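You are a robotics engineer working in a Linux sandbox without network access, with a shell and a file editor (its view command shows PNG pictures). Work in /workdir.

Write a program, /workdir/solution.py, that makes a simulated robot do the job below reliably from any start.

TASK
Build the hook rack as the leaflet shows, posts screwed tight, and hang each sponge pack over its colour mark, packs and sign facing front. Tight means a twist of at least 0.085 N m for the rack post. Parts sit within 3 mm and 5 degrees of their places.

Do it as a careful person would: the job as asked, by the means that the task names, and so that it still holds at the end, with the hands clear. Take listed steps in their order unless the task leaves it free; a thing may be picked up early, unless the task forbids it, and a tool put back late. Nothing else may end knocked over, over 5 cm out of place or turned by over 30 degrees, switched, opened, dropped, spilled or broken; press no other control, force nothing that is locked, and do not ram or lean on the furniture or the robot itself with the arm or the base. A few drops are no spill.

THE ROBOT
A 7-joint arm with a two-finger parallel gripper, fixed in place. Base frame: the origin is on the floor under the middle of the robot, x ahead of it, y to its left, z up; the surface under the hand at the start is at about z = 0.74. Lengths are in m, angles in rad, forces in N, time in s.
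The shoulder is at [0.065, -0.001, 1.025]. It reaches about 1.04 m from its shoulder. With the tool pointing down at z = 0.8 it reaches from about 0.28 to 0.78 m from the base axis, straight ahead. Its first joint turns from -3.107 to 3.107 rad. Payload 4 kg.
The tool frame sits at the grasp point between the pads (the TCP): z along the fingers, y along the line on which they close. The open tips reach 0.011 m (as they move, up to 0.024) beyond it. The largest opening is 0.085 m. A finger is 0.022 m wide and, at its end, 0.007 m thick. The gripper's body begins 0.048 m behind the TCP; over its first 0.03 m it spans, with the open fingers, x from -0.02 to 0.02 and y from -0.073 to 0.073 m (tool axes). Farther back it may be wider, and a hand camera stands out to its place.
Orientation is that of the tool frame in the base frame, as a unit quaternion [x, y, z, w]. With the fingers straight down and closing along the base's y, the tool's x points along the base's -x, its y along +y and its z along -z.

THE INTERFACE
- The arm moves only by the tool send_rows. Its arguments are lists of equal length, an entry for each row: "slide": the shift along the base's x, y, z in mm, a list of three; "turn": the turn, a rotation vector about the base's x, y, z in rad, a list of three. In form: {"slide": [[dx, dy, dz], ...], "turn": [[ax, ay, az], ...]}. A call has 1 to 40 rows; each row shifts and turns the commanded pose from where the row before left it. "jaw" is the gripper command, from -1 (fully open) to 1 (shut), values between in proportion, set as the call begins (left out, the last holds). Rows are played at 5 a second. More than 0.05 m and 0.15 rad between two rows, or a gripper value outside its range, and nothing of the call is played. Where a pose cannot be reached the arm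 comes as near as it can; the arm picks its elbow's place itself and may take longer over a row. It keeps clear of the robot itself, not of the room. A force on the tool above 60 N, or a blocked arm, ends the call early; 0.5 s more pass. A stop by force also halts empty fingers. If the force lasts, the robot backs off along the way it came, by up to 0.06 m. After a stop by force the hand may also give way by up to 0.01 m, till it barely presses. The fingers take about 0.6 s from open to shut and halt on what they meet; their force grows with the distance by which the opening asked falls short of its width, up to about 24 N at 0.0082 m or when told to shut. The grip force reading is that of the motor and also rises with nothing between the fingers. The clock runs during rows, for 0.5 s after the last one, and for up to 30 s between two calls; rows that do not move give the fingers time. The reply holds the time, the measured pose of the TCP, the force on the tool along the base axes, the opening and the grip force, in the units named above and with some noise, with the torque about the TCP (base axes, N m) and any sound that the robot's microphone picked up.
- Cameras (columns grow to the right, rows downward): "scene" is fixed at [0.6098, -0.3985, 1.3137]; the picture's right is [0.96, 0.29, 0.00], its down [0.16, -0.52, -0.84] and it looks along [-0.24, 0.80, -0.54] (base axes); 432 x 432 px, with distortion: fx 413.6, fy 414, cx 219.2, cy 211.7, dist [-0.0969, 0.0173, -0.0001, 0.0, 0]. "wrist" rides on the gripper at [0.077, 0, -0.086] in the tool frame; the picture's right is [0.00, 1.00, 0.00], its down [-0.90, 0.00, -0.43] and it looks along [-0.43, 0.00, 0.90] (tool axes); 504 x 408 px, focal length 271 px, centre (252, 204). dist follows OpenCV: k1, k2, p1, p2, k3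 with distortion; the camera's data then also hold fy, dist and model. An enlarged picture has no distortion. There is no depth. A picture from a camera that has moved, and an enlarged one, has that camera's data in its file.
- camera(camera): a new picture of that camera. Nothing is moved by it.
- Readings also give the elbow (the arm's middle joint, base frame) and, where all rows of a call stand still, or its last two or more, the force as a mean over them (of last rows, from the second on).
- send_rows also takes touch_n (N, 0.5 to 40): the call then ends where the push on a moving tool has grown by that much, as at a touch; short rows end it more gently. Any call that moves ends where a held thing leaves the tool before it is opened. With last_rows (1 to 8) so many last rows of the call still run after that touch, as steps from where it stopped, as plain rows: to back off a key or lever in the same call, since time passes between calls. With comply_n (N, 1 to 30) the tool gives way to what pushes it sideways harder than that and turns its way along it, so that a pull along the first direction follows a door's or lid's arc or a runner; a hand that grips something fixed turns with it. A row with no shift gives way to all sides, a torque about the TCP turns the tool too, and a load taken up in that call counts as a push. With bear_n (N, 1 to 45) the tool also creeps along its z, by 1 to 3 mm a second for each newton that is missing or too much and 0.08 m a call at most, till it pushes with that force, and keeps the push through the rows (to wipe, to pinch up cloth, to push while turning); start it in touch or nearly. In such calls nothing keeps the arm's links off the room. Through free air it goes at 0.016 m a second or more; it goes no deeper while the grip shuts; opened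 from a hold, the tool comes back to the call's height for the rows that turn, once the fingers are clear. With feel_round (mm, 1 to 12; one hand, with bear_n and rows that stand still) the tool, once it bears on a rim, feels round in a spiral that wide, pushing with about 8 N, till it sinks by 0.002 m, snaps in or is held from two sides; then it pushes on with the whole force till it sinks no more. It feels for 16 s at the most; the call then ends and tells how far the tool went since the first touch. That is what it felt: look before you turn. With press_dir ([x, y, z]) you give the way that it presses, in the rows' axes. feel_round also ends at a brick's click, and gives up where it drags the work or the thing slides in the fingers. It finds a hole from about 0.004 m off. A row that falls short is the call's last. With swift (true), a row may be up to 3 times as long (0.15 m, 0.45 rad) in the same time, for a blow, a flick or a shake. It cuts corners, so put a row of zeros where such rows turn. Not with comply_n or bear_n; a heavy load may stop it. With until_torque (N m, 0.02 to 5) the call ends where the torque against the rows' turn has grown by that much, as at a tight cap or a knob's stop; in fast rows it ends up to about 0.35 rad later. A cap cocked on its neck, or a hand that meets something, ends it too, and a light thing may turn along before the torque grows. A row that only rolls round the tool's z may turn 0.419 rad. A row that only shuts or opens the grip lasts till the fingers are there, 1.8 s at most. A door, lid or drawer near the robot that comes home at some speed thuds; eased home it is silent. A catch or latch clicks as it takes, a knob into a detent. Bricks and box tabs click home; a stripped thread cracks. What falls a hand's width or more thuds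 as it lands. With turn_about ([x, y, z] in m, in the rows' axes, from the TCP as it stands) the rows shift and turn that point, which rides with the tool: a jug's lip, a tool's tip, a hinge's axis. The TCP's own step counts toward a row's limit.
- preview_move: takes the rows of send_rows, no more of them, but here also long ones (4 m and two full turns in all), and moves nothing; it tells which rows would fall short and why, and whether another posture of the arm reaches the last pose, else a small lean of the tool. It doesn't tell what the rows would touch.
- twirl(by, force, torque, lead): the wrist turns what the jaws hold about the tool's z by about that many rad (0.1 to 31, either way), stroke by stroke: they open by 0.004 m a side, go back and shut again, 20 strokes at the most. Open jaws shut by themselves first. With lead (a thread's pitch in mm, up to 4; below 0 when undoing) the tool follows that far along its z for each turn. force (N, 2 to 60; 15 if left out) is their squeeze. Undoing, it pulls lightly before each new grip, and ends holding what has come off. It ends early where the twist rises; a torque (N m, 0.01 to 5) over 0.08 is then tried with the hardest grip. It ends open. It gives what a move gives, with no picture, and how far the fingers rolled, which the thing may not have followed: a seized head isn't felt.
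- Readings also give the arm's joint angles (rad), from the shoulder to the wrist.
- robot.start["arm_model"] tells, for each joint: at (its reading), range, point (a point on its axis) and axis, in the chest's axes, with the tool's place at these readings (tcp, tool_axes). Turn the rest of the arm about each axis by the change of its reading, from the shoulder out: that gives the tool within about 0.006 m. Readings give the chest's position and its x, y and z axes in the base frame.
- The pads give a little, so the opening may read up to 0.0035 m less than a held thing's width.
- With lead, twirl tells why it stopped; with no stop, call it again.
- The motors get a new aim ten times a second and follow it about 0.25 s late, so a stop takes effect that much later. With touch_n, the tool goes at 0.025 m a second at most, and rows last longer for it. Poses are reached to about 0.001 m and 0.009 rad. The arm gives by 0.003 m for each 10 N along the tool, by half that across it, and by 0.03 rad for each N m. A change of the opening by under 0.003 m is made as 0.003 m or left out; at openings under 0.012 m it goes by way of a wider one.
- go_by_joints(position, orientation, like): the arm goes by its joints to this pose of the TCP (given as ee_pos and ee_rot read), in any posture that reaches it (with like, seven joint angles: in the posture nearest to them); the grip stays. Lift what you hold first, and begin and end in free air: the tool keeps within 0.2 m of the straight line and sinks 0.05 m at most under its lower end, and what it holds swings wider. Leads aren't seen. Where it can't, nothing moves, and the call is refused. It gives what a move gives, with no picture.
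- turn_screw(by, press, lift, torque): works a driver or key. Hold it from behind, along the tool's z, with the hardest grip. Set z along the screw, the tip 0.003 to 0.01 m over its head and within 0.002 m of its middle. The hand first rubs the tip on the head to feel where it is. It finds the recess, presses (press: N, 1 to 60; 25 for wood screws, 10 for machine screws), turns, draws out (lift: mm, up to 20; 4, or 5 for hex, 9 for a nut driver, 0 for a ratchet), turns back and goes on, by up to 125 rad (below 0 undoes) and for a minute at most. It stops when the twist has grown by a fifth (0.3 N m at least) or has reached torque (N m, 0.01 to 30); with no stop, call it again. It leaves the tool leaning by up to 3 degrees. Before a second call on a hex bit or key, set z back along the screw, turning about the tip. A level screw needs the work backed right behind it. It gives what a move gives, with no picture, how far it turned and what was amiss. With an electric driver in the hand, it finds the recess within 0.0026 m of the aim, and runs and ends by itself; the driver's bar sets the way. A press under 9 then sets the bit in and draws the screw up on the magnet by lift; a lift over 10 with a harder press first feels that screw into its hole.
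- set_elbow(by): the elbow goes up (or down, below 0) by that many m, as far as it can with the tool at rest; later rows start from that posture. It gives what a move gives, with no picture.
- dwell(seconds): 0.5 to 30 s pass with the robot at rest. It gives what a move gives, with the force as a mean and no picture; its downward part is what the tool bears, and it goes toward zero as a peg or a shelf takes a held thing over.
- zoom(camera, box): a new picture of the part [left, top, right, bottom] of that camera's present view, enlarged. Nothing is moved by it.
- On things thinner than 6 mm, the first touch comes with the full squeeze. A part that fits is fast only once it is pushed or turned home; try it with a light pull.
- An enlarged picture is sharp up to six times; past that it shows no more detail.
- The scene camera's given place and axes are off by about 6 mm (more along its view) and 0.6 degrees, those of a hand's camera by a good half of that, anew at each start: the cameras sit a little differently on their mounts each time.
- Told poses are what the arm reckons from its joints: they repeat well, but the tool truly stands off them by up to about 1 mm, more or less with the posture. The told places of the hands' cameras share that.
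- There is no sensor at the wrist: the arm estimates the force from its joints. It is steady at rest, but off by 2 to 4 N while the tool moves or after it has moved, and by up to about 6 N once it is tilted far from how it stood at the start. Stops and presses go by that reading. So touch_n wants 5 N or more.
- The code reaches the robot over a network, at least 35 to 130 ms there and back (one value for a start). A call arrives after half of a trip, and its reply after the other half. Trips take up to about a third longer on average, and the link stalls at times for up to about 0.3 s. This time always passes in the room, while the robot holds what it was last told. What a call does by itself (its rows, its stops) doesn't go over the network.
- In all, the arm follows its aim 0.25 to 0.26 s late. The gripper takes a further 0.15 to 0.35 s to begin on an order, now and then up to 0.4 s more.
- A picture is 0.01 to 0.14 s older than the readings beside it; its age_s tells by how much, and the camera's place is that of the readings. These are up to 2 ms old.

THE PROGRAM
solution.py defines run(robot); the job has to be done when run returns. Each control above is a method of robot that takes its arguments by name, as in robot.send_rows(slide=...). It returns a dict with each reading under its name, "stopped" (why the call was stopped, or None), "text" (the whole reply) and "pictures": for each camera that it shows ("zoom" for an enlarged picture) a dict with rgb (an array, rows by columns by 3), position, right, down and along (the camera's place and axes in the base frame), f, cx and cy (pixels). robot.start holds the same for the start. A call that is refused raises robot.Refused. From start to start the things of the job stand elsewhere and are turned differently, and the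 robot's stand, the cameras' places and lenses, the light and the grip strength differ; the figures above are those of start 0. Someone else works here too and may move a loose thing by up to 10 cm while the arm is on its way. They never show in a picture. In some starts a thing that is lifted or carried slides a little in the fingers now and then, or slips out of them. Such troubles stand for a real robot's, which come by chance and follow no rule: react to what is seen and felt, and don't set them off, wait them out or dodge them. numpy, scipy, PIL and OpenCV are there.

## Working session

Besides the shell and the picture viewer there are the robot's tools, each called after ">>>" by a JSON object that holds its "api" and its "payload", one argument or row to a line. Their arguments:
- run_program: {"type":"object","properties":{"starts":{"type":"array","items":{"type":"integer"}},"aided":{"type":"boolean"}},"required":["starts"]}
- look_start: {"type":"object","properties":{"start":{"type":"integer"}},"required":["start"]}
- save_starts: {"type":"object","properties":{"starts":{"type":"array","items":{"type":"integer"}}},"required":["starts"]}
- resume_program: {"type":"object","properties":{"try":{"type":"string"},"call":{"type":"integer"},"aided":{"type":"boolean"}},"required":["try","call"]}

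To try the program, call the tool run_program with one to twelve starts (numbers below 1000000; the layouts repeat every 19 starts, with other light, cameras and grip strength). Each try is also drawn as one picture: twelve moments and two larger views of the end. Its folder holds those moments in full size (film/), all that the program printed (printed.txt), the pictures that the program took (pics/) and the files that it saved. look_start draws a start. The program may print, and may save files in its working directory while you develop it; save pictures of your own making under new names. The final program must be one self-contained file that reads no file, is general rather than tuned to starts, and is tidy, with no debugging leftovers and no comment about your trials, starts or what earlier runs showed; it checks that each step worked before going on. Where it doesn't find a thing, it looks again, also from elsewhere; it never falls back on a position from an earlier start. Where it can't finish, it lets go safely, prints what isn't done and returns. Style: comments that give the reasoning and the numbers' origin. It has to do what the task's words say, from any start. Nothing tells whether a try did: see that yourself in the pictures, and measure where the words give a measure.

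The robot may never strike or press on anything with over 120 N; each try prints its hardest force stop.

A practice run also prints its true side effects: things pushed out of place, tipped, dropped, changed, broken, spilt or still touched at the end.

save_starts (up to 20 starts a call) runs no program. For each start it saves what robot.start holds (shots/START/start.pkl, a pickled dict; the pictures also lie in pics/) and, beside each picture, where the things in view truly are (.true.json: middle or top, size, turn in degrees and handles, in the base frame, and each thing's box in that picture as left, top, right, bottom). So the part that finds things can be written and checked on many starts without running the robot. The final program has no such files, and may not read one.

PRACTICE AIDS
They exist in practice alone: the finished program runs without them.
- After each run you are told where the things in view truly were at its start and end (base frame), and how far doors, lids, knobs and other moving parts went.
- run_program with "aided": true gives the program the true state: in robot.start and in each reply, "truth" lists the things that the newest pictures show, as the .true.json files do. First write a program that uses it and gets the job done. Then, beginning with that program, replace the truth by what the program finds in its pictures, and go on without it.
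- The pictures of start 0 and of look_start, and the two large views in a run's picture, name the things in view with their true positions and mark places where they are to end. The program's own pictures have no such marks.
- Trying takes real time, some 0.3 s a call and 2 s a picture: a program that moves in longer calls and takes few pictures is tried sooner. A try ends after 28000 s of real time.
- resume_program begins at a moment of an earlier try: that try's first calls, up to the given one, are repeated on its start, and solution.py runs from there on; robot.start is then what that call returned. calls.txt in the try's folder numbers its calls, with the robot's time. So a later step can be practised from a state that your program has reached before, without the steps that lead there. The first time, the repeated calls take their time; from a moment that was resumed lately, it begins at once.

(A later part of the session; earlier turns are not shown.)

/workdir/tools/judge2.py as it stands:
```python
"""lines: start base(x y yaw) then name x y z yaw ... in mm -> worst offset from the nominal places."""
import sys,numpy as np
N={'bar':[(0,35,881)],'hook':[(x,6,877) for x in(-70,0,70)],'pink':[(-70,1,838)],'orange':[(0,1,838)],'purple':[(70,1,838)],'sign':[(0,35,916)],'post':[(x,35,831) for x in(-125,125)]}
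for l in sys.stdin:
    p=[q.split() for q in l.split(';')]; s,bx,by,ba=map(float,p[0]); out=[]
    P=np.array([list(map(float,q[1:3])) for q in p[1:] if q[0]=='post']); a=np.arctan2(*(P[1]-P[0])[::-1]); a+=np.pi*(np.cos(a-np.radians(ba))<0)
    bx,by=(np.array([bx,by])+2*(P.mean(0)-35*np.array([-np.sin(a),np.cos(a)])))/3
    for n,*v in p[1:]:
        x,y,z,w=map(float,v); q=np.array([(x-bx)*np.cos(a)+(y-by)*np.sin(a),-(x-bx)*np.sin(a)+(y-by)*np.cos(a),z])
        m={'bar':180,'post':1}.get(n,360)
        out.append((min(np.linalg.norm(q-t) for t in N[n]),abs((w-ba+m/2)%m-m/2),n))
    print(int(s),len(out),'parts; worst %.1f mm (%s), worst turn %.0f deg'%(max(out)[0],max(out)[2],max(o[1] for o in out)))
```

>>> {"api": "run_program", "payload": {
  "starts": [159,160,161,163,164,165]
}}

```text
start 159: the program ran to its end; ended at 988 s after 454 calls; force stops 0; side effects: none; picture: runs/070_start159/film.png
truly, at the start (base frame, m): hook rack base middle [0.464, 0.445, 0.751], turned -41.0 degrees; notched bar middle [0.364, 0.364, 0.749], turned -31.0 degrees; saddle hook middle [0.366, 0.153, 0.771], turned -47.0 degrees; saddle hook middle [0.396, 0.12, 0.771], turned -47.0 degrees; saddle hook middle [0.426, 0.087, 0.771], turned -47.0 degrees; pink sponge pack middle [0.169, 0.4, 0.785], turned -47.0 degrees; orange sponge pack middle [0.342, 0.603, 0.785], turned 34.0 degrees; purple sponge pack middle [0.196, 0.449, 0.785], turned 156.0 degrees; hook rack sign middle [0.332, 0.297, 0.766], turned -45.0 degrees; rack post middle [0.638, 0.287, 0.818], turned 135.0 degrees; rack post middle [0.558, 0.246, 0.818], turned 125.0 degrees; face powder box middle [0.004, 0.555, 0.752], turned -45.0 degrees; mascara box middle [0.071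, 0.636, 0.751], turned -45.0 degrees; address label middle [0.179, 0.688, 0.815], turned -45.0 degrees; brown carton right bottom flap middle [-0.083, 0.674, 0.744], turned to -0.0 degrees (shut 90.0, open 0.0); label feeder middle [0.223, 0.733, 0.777], turned -45.0 degrees
truly, at the end (base frame, m): hook rack base middle [0.464, 0.446, 0.751], turned -41.0 degrees; notched bar middle [0.487, 0.471, 0.881], turned 139.0 degrees; saddle hook middle [0.519, 0.404, 0.877], turned -41.0 degrees; saddle hook middle [0.467, 0.45, 0.877], turned -41.0 degrees; saddle hook middle [0.415, 0.496, 0.877], turned -41.0 degrees; pink sponge pack middle [0.412, 0.492, 0.838], turned -41.0 degrees; orange sponge pack middle [0.464, 0.446, 0.838], turned -41.0 degrees; purple sponge pack middle [0.516, 0.4, 0.838], turned -42.0 degrees; hook rack sign middle [0.487, 0.472, 0.916], turned -41.0 degrees; rack post middle [0.393, 0.554, 0.831], turned 171.0 degrees; rack post middle [0.581, 0.389, 0.831], turned 137.0 degrees; hook holder middle [0.412, 0.135, 0.76], turned -47.0 degrees; hook rack leaflet middle [0.657, 0.57, 0.873], turned -46.0 degrees
truly, parts that move: brown carton right bottom flap turns from 90 (shut) to 0 (open) degrees: -0 at the start, -0 to -0 on the way, -0 at the end; brown carton right top flap turns from 90 (shut) to 0 (open) degrees: -0 at the start, -0 to -0 on the way, -0 at the end; brown carton back top flap turns from 90 (shut) to 0 (open) degrees: 0 at the start, 0 to 0 on the way, 0 at the end; brown carton back bottom flap turns from 90 (shut) to 0 (open) degrees: 0 at the start, 0 to 0 on the way, 0 at the end; brown carton right wall turns from 90 (shut) to 0 (open) degrees: 2 at the start, 2 to 2 on the way, 2 at the end
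Setback: the bar isn't where it was
The rack is built, and every part was seen in its place.

start 160: the program ran to its end; ended at 1118 s after 501 calls; force stops 0; side effects: none; picture: runs/070_start160/film.png
truly, at the start (base frame, m): hook rack base middle [0.468, 0.451, 0.751], turned -48.0 degrees; notched bar middle [0.433, 0.191, 0.749], turned 131.0 degrees; saddle hook middle [0.54, 0.224, 0.771], turned -45.0 degrees; saddle hook middle [0.572, 0.192, 0.771], turned -45.0 degrees; saddle hook middle [0.604, 0.16, 0.771], turned -45.0 degrees; pink sponge pack middle [0.32, 0.584, 0.785], turned -69.0 degrees; orange sponge pack middle [0.341, 0.65, 0.785], turned -59.0 degrees; purple sponge pack middle [0.219, 0.492, 0.785], turned -47.0 degrees; hook rack sign middle [0.346, 0.371, 0.766], turned -44.0 degrees; rack post middle [0.649, 0.32, 0.75], turned -76.0 degrees; rack post middle [0.701, 0.28, 0.75], turned -11.0 degrees; face powder box middle [0.074, 0.626, 0.752], turned -45.0 degrees; mascara box middle [0.141, 0.707, 0.751], turned -45.0 degrees; address label middle [0.25, 0.759, 0.815], turned -45.0 degrees
truly, at the end (base frame, m): hook rack base middle [0.468, 0.452, 0.751], turned -48.0 degrees; notched bar middle [0.494, 0.474, 0.881], turned -48.0 degrees; saddle hook middle [0.518, 0.403, 0.877], turned -48.0 degrees; saddle hook middle [0.425, 0.508, 0.877], turned -48.0 degrees; saddle hook middle [0.472, 0.456, 0.877], turned -48.0 degrees; pink sponge pack middle [0.421, 0.504, 0.838], turned -48.0 degrees; orange sponge pack middle [0.468, 0.452, 0.838], turned -48.0 degrees; purple sponge pack middle [0.514, 0.4, 0.838], turned -48.0 degrees; hook rack sign middle [0.494, 0.475, 0.916], turned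 -48.0 degrees; rack post middle [0.577, 0.382, 0.831], turned -61.0 degrees; rack post middle [0.411, 0.568, 0.831], turned -167.0 degrees; hook holder middle [0.588, 0.208, 0.76], turned -45.0 degrees
truly, parts that move: brown carton right top flap turns from 90 (shut) to 0 (open) degrees: -0 at the start, -0 to -0 on the way, -0 at the end; brown carton back wall turns from 90 (shut) to 0 (open) degrees: 178 at the start, 178 to 178 on the way, 178 at the end; brown carton right wall turns from 90 (shut) to 0 (open) degrees: 2 at the start, 2 to 2 on the way, 2 at the end; brown carton right bottom flap turns from 90 (shut) to 0 (open) degrees: -0 at the start, -0 to -0 on the way, -0 at the end; brown carton back bottom flap turns from 90 (shut) to 0 (open) degrees: 0 at the start, 0 to 0 on the way, 0 at the end
The rack is built, and every part was seen in its place.

start 161: the program ran to its end; ended at 963 s after 448 calls; force stops 0; side effects: none; picture: runs/070_start161/film.png
truly, at the start (base frame, m): hook rack base middle [0.448, 0.327, 0.751], turned -41.0 degrees; notched bar middle [0.431, 0.11, 0.749], turned 136.0 degrees; saddle hook middle [0.569, 0.155, 0.771], turned -44.0 degrees; saddle hook middle [0.601, 0.124, 0.771], turned -44.0 degrees; saddle hook middle [0.633, 0.093, 0.771], turned -44.0 degrees; pink sponge pack middle [0.289, 0.448, 0.785], turned -49.0 degrees; orange sponge pack middle [0.327, 0.579, 0.785], turned -48.0 degrees; purple sponge pack middle [0.268, 0.244, 0.785], turned -58.0 degrees; hook rack sign middle [0.411, 0.217, 0.766], turned -44.0 degrees; rack post middle [0.619, 0.225, 0.818], turned 131.0 degrees; rack post middle [0.738, 0.211, 0.818], turned 121.0 degrees; hook holder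 middle [0.616, 0.139, 0.76], turned -44.0 degrees; lip balm middle [0.679, -0.021, 0.773], turned -45.0 degrees; wrapped soap middle [0.626, -0.074, 0.765], turned -45.0 degrees; face cream jar middle [0.73, 0.03, 0.762], turned -45.0 degrees; hook rack leaflet middle [0.622, 0.47, 0.873], turned -36.0 degrees
truly, at the end (base frame, m): hook rack base middle [0.448, 0.327, 0.751], turned -41.0 degrees; notched bar middle [0.471, 0.353, 0.881], turned 139.0 degrees; saddle hook middle [0.504, 0.285, 0.877], turned -41.0 degrees; saddle hook middle [0.398, 0.378, 0.877], turned -41.0 degrees; saddle hook middle [0.452, 0.331, 0.877], turned -41.0 degrees; pink sponge pack middle [0.395, 0.375, 0.838], turned -41.0 degrees; orange sponge pack middle [0.449, 0.328, 0.838], turned -41.0 degrees; purple sponge pack middle [0.501, 0.282, 0.838], turned -41.0 degrees; hook rack sign middle [0.471, 0.353, 0.916], turned -41.0 degrees; rack post middle [0.377, 0.436, 0.831], turned 165.0 degrees; rack post middle [0.565, 0.271, 0.831], turned -95.0 degrees; hook rack leaflet middle [0.622, 0.47, 0.873], turned -36.0 degrees; hook holder middle [0.616, 0.14, 0.76], turned -45.0 degrees
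truly, parts that move: brown carton right wall turns from 90 (shut) to 0 (open) degrees: 2 at the start, 2 to 2 on the way, 2 at the end; brown carton right top flap turns from 90 (shut) to 0 (open) degrees: -0 at the start, -0 to -0 on the way, -0 at the end; brown carton back bottom flap turns from 90 (shut) to 0 (open) degrees: 0 at the start, 0 to 0 on the way, 0 at the end; brown carton right bottom flap turns from 90 (shut) to 0 (open) degrees: -0 at the start, -0 to -0 on the way, -0 at the end
The rack is built, and every part was seen in its place.

start 163: the program ran to its end; ended at 1252 s after 560 calls; force stops 0; side effects: none; picture: runs/070_start163/film.png
truly, at the start (base frame, m): hook rack base middle [0.483, 0.44, 0.751], turned -43.0 degrees; notched bar middle [0.337, 0.328, 0.749], turned -41.0 degrees; saddle hook middle [0.496, 0.176, 0.771], turned -27.0 degrees; saddle hook middle [0.536, 0.156, 0.771], turned -27.0 degrees; saddle hook middle [0.576, 0.136, 0.771], turned -27.0 degrees; pink sponge pack middle [0.293, 0.547, 0.785], turned -10.0 degrees; orange sponge pack middle [0.321, 0.653, 0.785], turned -22.0 degrees; purple sponge pack middle [0.216, 0.5, 0.785], turned -21.0 degrees; hook rack sign middle [0.382, 0.376, 0.766], turned 129.0 degrees; rack post middle [0.671, 0.342, 0.75], turned 30.0 degrees; rack post middle [0.75, 0.278, 0.75], turned -126.0 degrees; face powder box middle [0.074, 0.626, 0.752], turned -45.0 degrees; mascara box middle [0.141, 0.707, 0.751], turned -45.0 degrees; brown carton right bottom flap middle [-0.012, 0.744, 0.744], turned to -0.0 degrees (shut 90.0, open 0.0); address label middle [0.25, 0.759, 0.815], turned -45.0 degrees; brown carton back bottom flap middle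 [-0.036, 0.763, 0.751], turned to 0.0 degrees (shut 90.0, open 0.0)
truly, at the end (base frame, m): hook rack base middle [0.483, 0.44, 0.751], turned -43.0 degrees; notched bar middle [0.507, 0.465, 0.881], turned 137.0 degrees; saddle hook middle [0.537, 0.396, 0.877], turned -43.0 degrees; saddle hook middle [0.487, 0.444, 0.877], turned -43.0 degrees; saddle hook middle [0.435, 0.492, 0.877], turned -43.0 degrees; pink sponge pack middle [0.432, 0.489, 0.838], turned -43.0 degrees; orange sponge pack middle [0.483, 0.44, 0.838], turned -43.0 degrees; purple sponge pack middle [0.534, 0.393, 0.838], turned -43.0 degrees; hook rack sign middle [0.507, 0.465, 0.916], turned -43.0 degrees; rack post middle [0.416, 0.551, 0.831], turned 157.0 degrees; rack post middle [0.598, 0.38, 0.831], turned 126.0 degrees; hook holder middle [0.546, 0.176, 0.76], turned -26.0 degrees
truly, parts that move: brown carton right bottom flap turns from 90 (shut) to 0 (open) degrees: -0 at the start, -0 to -0 on the way, -0 at the end; brown carton back bottom flap turns from 90 (shut) to 0 (open) degrees: 0 at the start, 0 to 0 on the way, 0 at the end; brown carton back wall turns from 90 (shut) to 0 (open) degrees: 178 at the start, 178 to 178 on the way, 178 at the end; brown carton right wall turns from 90 (shut) to 0 (open) degrees: 2 at the start, 2 to 2 on the way, 2 at the end; brown carton back top flap turns from 90 (shut) to 0 (open) degrees: 0 at the start, 0 to 0 on the way, 0 at the end; brown carton right top flap turns from 90 (shut) to 0 (open) degrees: -0 at the start, -0 to -0 on the way, -0 at the end
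Setback: the bar isn't in its place
The rack is built, and every part was seen in its place.

start 164: the program ran to its end; ended at 1099 s after 497 calls; force stops 0; side effects: none; picture: runs/070_start164/film.png
truly, at the start (base frame, m): hook rack base middle [0.512, 0.354, 0.751], turned -51.0 degrees; notched bar middle [0.375, 0.237, 0.749], turned -37.0 degrees; saddle hook middle [0.515, 0.07, 0.771], turned -20.0 degrees; saddle hook middle [0.557, 0.055, 0.771], turned -20.0 degrees; saddle hook middle [0.6, 0.04, 0.771], turned -20.0 degrees; pink sponge pack middle [0.309, 0.504, 0.785], turned -62.0 degrees; orange sponge pack middle [0.501, 0.586, 0.785], turned -31.0 degrees; purple sponge pack middle [0.225, 0.367, 0.785], turned -22.0 degrees; hook rack sign middle [0.435, 0.272, 0.766], turned -47.0 degrees; rack post middle [0.72, 0.234, 0.75], turned 49.0 degrees; rack post middle [0.788, 0.175, 0.818], turned 97.0 degrees; face powder box middle [0.11, 0.52, 0.752], turned -45.0 degrees; address label middle [0.285, 0.653, 0.815], turned -45.0 degrees; mascara box middle [0.177, 0.601, 0.751], turned -45.0 degrees; label feeder middle [0.33, 0.697, 0.777], turned -45.0 degrees; hook holder middle [0.565, 0.075, 0.76], turned -20.0 degrees
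truly, at the end (base frame, m): hook rack base middle [0.512, 0.354, 0.751], turned -51.0 degrees; notched bar middle [0.538, 0.376, 0.881], turned -51.0 degrees; saddle hook middle [0.472, 0.411, 0.877], turned -51.0 degrees; saddle hook middle [0.516, 0.357, 0.877], turned -51.0 degrees; saddle hook middle [0.56, 0.304, 0.877], turned -51.0 degrees; pink sponge pack middle [0.468, 0.408, 0.838], turned -51.0 degrees; orange sponge pack middle [0.512, 0.354, 0.838], turned -49.0 degrees; purple sponge pack middle [0.556, 0.301, 0.838], turned -50.0 degrees; hook rack sign middle [0.539, 0.376, 0.916], turned -51.0 degrees; rack post middle [0.618, 0.279, 0.831], turned -86.0 degrees; rack post middle [0.46, 0.473, 0.831], turned 94.0 degrees; hook holder middle [0.565, 0.076, 0.76], turned -20.0 degrees
truly, parts that move: brown carton back top flap turns from 90 (shut) to 0 (open) degrees: 0 at the start, 0 to 0 on the way, 0 at the end; brown carton back wall turns from 90 (shut) to 0 (open) degrees: 178 at the start, 178 to 178 on the way, 178 at the end; brown carton back bottom flap turns from 90 (shut) to 0 (open) degrees: 0 at the start, 0 to 0 on the way, 0 at the end; brown carton right top flap turns from 90 (shut) to 0 (open) degrees: -0 at the start, -0 to -0 on the way, -0 at the end; brown carton right bottom flap turns from 90 (shut) to 0 (open) degrees: -0 at the start, -0 to -0 on the way, -0 at the end; brown carton right wall turns from 90 (shut) to 0 (open) degrees: 2 at the start, 2 to 2 on the way, 2 at the end
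The rack is built, and every part was seen in its place.

start 165: the program ran to its end; ended at 2157 s after 1025 calls; force stops 0; side effects: none; picture: runs/070_start165/film.png
truly, at the start (base frame, m): hook rack base middle [0.518, 0.343, 0.751], turned -52.0 degrees; notched bar middle [0.414, 0.141, 0.749], turned -45.0 degrees; saddle hook middle [0.55, 0.099, 0.771], turned -48.0 degrees; saddle hook middle [0.58, 0.065, 0.771], turned -48.0 degrees; saddle hook middle [0.611, 0.032, 0.771], turned -48.0 degrees; pink sponge pack middle [0.326, 0.475, 0.785], turned 87.0 degrees; orange sponge pack middle [0.454, 0.582, 0.785], turned -67.0 degrees; purple sponge pack middle [0.244, 0.335, 0.785], turned -33.0 degrees; hook rack sign middle [0.371, 0.327, 0.766], turned 135.0 degrees; rack post middle [0.687, 0.216, 0.75], turned 33.0 degrees; rack post middle [0.805, 0.191, 0.818], turned 115.0 degrees; wrapped soap middle [0.696, -0.074, 0.765], turned -45.0 degrees; hook holder middle [0.596, 0.08, 0.76], turned -48.0 degrees; lip balm middle [0.75, -0.021, 0.773], turned -45.0 degrees; face cream jar middle [0.8, 0.03, 0.762], turned -45.0 degrees; roll-on perfume middle [0.849, 0.078, 0.78], turned -45.0 degrees
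truly, at the end (base frame, m): hook rack base middle [0.518, 0.342, 0.751], turned -53.0 degrees; notched bar middle [0.546, 0.364, 0.881], turned -53.0 degrees; saddle hook middle [0.48, 0.401, 0.877], turned -53.0 degrees; saddle hook middle [0.523, 0.345, 0.877], turned -53.0 degrees; saddle hook middle [0.565, 0.291, 0.877], turned -53.0 degrees; pink sponge pack middle [0.477, 0.399, 0.838], turned -53.0 degrees; orange sponge pack middle [0.52, 0.343, 0.838], turned -51.0 degrees; purple sponge pack middle [0.561, 0.288, 0.838], turned -53.0 degrees; hook rack sign middle [0.546, 0.363, 0.916], turned -53.0 degrees; rack post middle [0.622, 0.265, 0.831], turned 123.0 degrees; rack post middle [0.47, 0.463, 0.831], turned -162.0 degrees; hook holder middle [0.596, 0.08, 0.76], turned -48.0 degrees
truly, parts that move: brown carton right wall turns from 90 (shut) to 0 (open) degrees: 2 at the start, 2 to 2 on the way, 2 at the end; brown carton right top flap turns from 90 (shut) to 0 (open) degrees: -0 at the start, -0 to -0 on the way, -0 at the end; brown carton back bottom flap turns from 90 (shut) to 0 (open) degrees: 0 at the start, 0 to 0 on the way, 0 at the end; brown carton right bottom flap turns from 90 (shut) to 0 (open) degrees: -0 at the start, -0 to -0 on the way, -0 at the end; brown carton back top flap turns from 90 (shut) to 0 (open) degrees: 0 at the start, 0 to 0 on the way, 0 at the end
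Setback: the arm stopped: stopped in row 22: the held thing left the tool; the commanded pose is now the measured one
Setback: the arm stopped: stopped in row 15: the held thing left the tool; the commanded pose is now the measured one
Setback: the arm stopped: stopped in row 12: the held thing left the tool; the commanded pose is now the measured one
Setback: the arm stopped: stopped in row 17: the held thing left the tool; the commanded pose is now the measured one
The rack is built, and every part was seen in its place.
```

View /workdir/runs/069_start168/film.png

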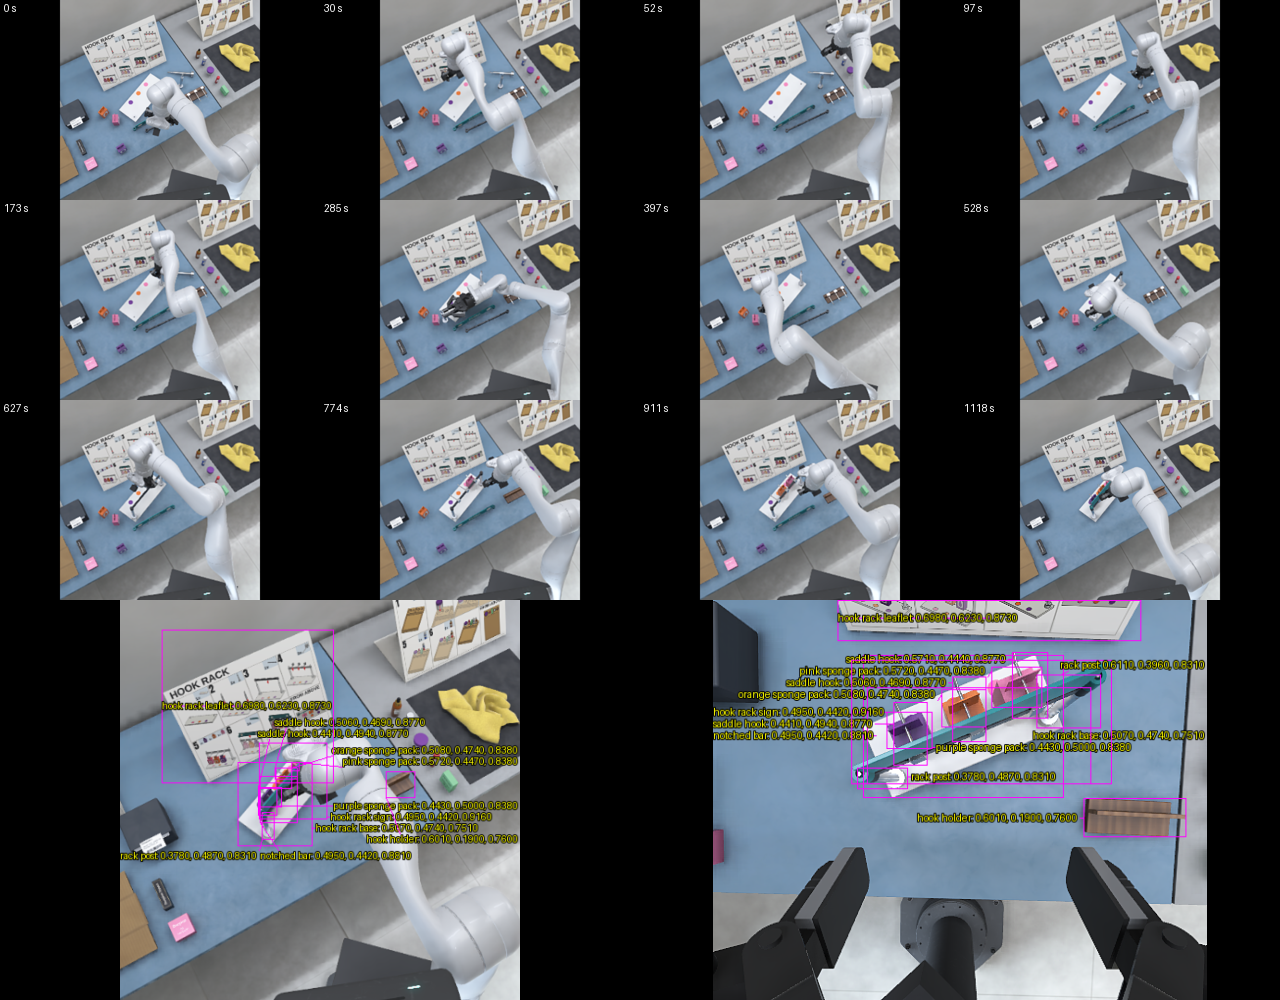

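```bash
cd /workdir && python3 tools/judge2.py <<'E'
168 507 474 159;bar 495 442 881 -21;hook 441 494 877 159;hook 571 444 877 159;hook 506 469 877 159;pink 572 447 838 158;orange 508 474 838 159;purple 443 500 838 159;sign 495 442 916 159;post 611 396 831 166;post 378 487 831 -46
155 455 364 -48;bar 481 387 881 132;hook 459 367 877 -48;hook 413 419 877 -48;hook 506 316 877 -48;pink 408 415 838 -48;orange 456 364 838 -47;purple 502 312 838 -49;sign 481 387 916 -48;post 398 480 831 0;post 565 295 831 0
156 438 414 -62;bar 469 430 881 -62;hook 475 355 877 -62;hook 443 417 877 -62;hook 410 479 877 -62;pink 405 477 838 -62;orange 439 415 838 -61;purple 471 352 838 -63;sign 469 430 916 -62;post 527 320 831 0;post 411 541 831 0
157 465 463 -55;bar 493 482 881 -55;hook 429 524 877 -55;hook 469 466 877 -55;hook 509 408 877 -55;pink 426 522 838 -56;orange 465 463 838 -57;purple 505 406 838 -55;sign 494 482 916 -55;post 423 586 831 0;post 565 380 831 0
158 519 292 -46;bar 544 315 881 -46;hook 571 245 877 -46;hook 522 296 877 -46;hook 474 346 877 -46;pink 471 343 838 -47;orange 518 292 838 -46;purple 568 242 838 -46;sign 544 316 916 -46;post 630 225 831 0;post 458 406 831 0
187 508 474 159;bar 495 442 881 -21;hook 505 469 877 159;hook 571 443 877 159;hook 440 494 877 159;pink 573 448 838 159;orange 507 475 838 159;purple 442 499 838 159;sign 495 442 916 159;post 611 396 831 0;post 378 486 831 0
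159 464 446 -41;bar 487 471 881 139;hook 519 404 877 -41;hook 467 450 877 -41;hook 415 496 877 -41;pink 412 492 838 -41;orange 464 446 838 -41;purple 516 400 838 -42;sign 487 472 916 -41;post 393 554 831 0;post 581 389 831 0
160 468 452 -48;bar 494 474 881 -48;hook 518 403 877 -48;hook 425 508 877 -48;hook 472 456 877 -48;pink 421 504 838 -48;orange 468 452 838 -48;purple 514 400 838 -48;sign 494 475 916 -48;post 577 382 831 0;post 411 568 831 0
161 448 327 -41;bar 471 353 881 139;hook 504 285 877 -41;hook 398 378 877 -41;hook 452 331 877 -41;pink 395 375 838 -41;orange 449 328 838 -41;purple 501 282 838 -41;sign 471 353 916 -41;post 377 436 831 0;post 565 271 831 0
163 483 440 -43;bar 507 465 881 137;hook 537 396 877 -43;hook 487 444 877 -43;hook 435 492 877 -43;pink 432 489 838 -43;orange 483 440 838 -43;purple 534 393 838 -43;sign 507 465 916 -43;post 416 551 831 0;post 598 380 831 0
164 512 354 -51;bar 538 376 881 -51;hook 472 411 877 -51;hook 516 357 877 -51;hook 560 304 877 -51;pink 468 408 838 -51;orange 512 354 838 -49;purple 556 301 838 -50;sign 539 376 916 -51;post 618 279 831 0;post 460 473 831 0
165 518 342 -53;bar 546 364 881 -53;hook 480 401 877 -53;hook 523 345 877 -53;hook 565 291 877 -53;pink 477 399 838 -53;orange 520 343 838 -51;purple 561 288 838 -53;sign 546 363 916 -53;post 622 265 831 0;post 470 463 831 0
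E
for d in runs/069* runs/070*; do echo $d twirls $(grep -c twirl $d/calls.txt); done; cat runs/070_start163/printed.txt; grep -n twirl runs/070_start163/calls.txt; cmp solution.py tools/final_v7.py && grep -nE "LOG|SNAP|DBG|open\(|pickle|start [0-9]|trial|TODO" solution.py
```

```text
168 10 parts; worst 2.0 mm (purple), worst turn 1 deg
155 10 parts; worst 2.0 mm (pink), worst turn 1 deg
156 10 parts; worst 1.4 mm (pink), worst turn 1 deg
157 10 parts; worst 1.3 mm (hook), worst turn 2 deg
158 10 parts; worst 1.5 mm (orange), worst turn 1 deg
187 10 parts; worst 2.2 mm (orange), worst turn 0 deg
159 10 parts; worst 1.5 mm (hook), worst turn 1 deg
160 10 parts; worst 1.3 mm (purple), worst turn 0 deg
161 10 parts; worst 1.4 mm (pink), worst turn 0 deg
163 10 parts; worst 1.2 mm (hook), worst turn 0 deg
164 10 parts; worst 1.1 mm (purple), worst turn 2 deg
165 10 parts; worst 1.1 mm (hook), worst turn 2 deg
runs/069_start155 twirls 4
runs/069_start156 twirls 4
runs/069_start157 twirls 4
runs/069_start158 twirls 4
runs/069_start168 twirls 4
runs/069_start187 twirls 4
runs/070_start159 twirls 4
runs/070_start160 twirls 4
runs/070_start161 twirls 4
runs/070_start163 twirls 4
runs/070_start164 twirls 4
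runs/070_start165 twirls 4
Setback: the bar isn't in its place
The rack is built, and every part was seen in its place.
124:124 302.8 s twirl
125:125 363.5 s twirl
181:181 536.3 s twirl
182:182 597.0 s twirl
370:    def open(self):
```

View /workdir/runs/070_start165/film.png

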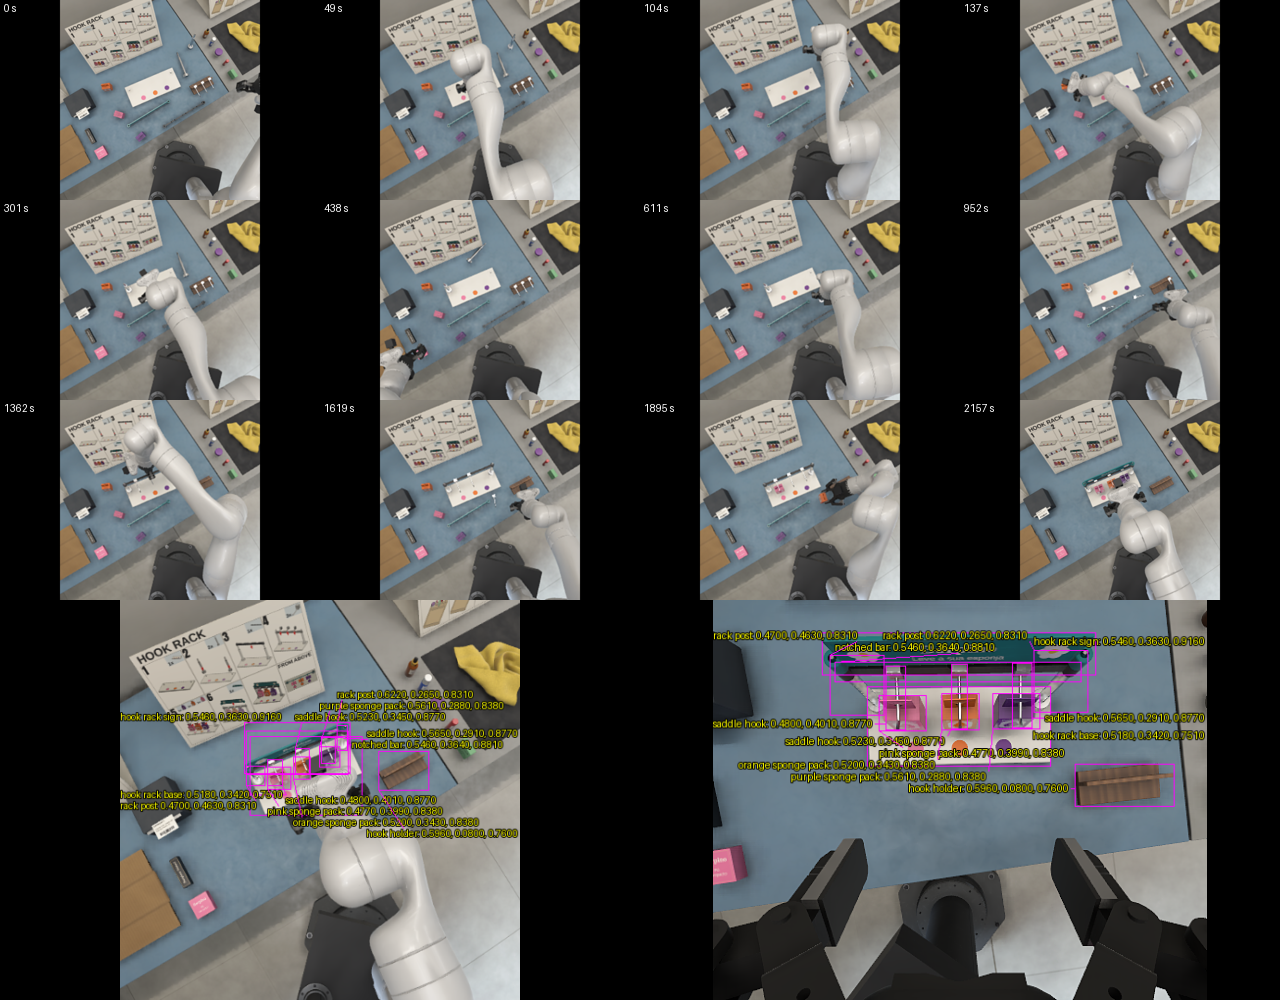

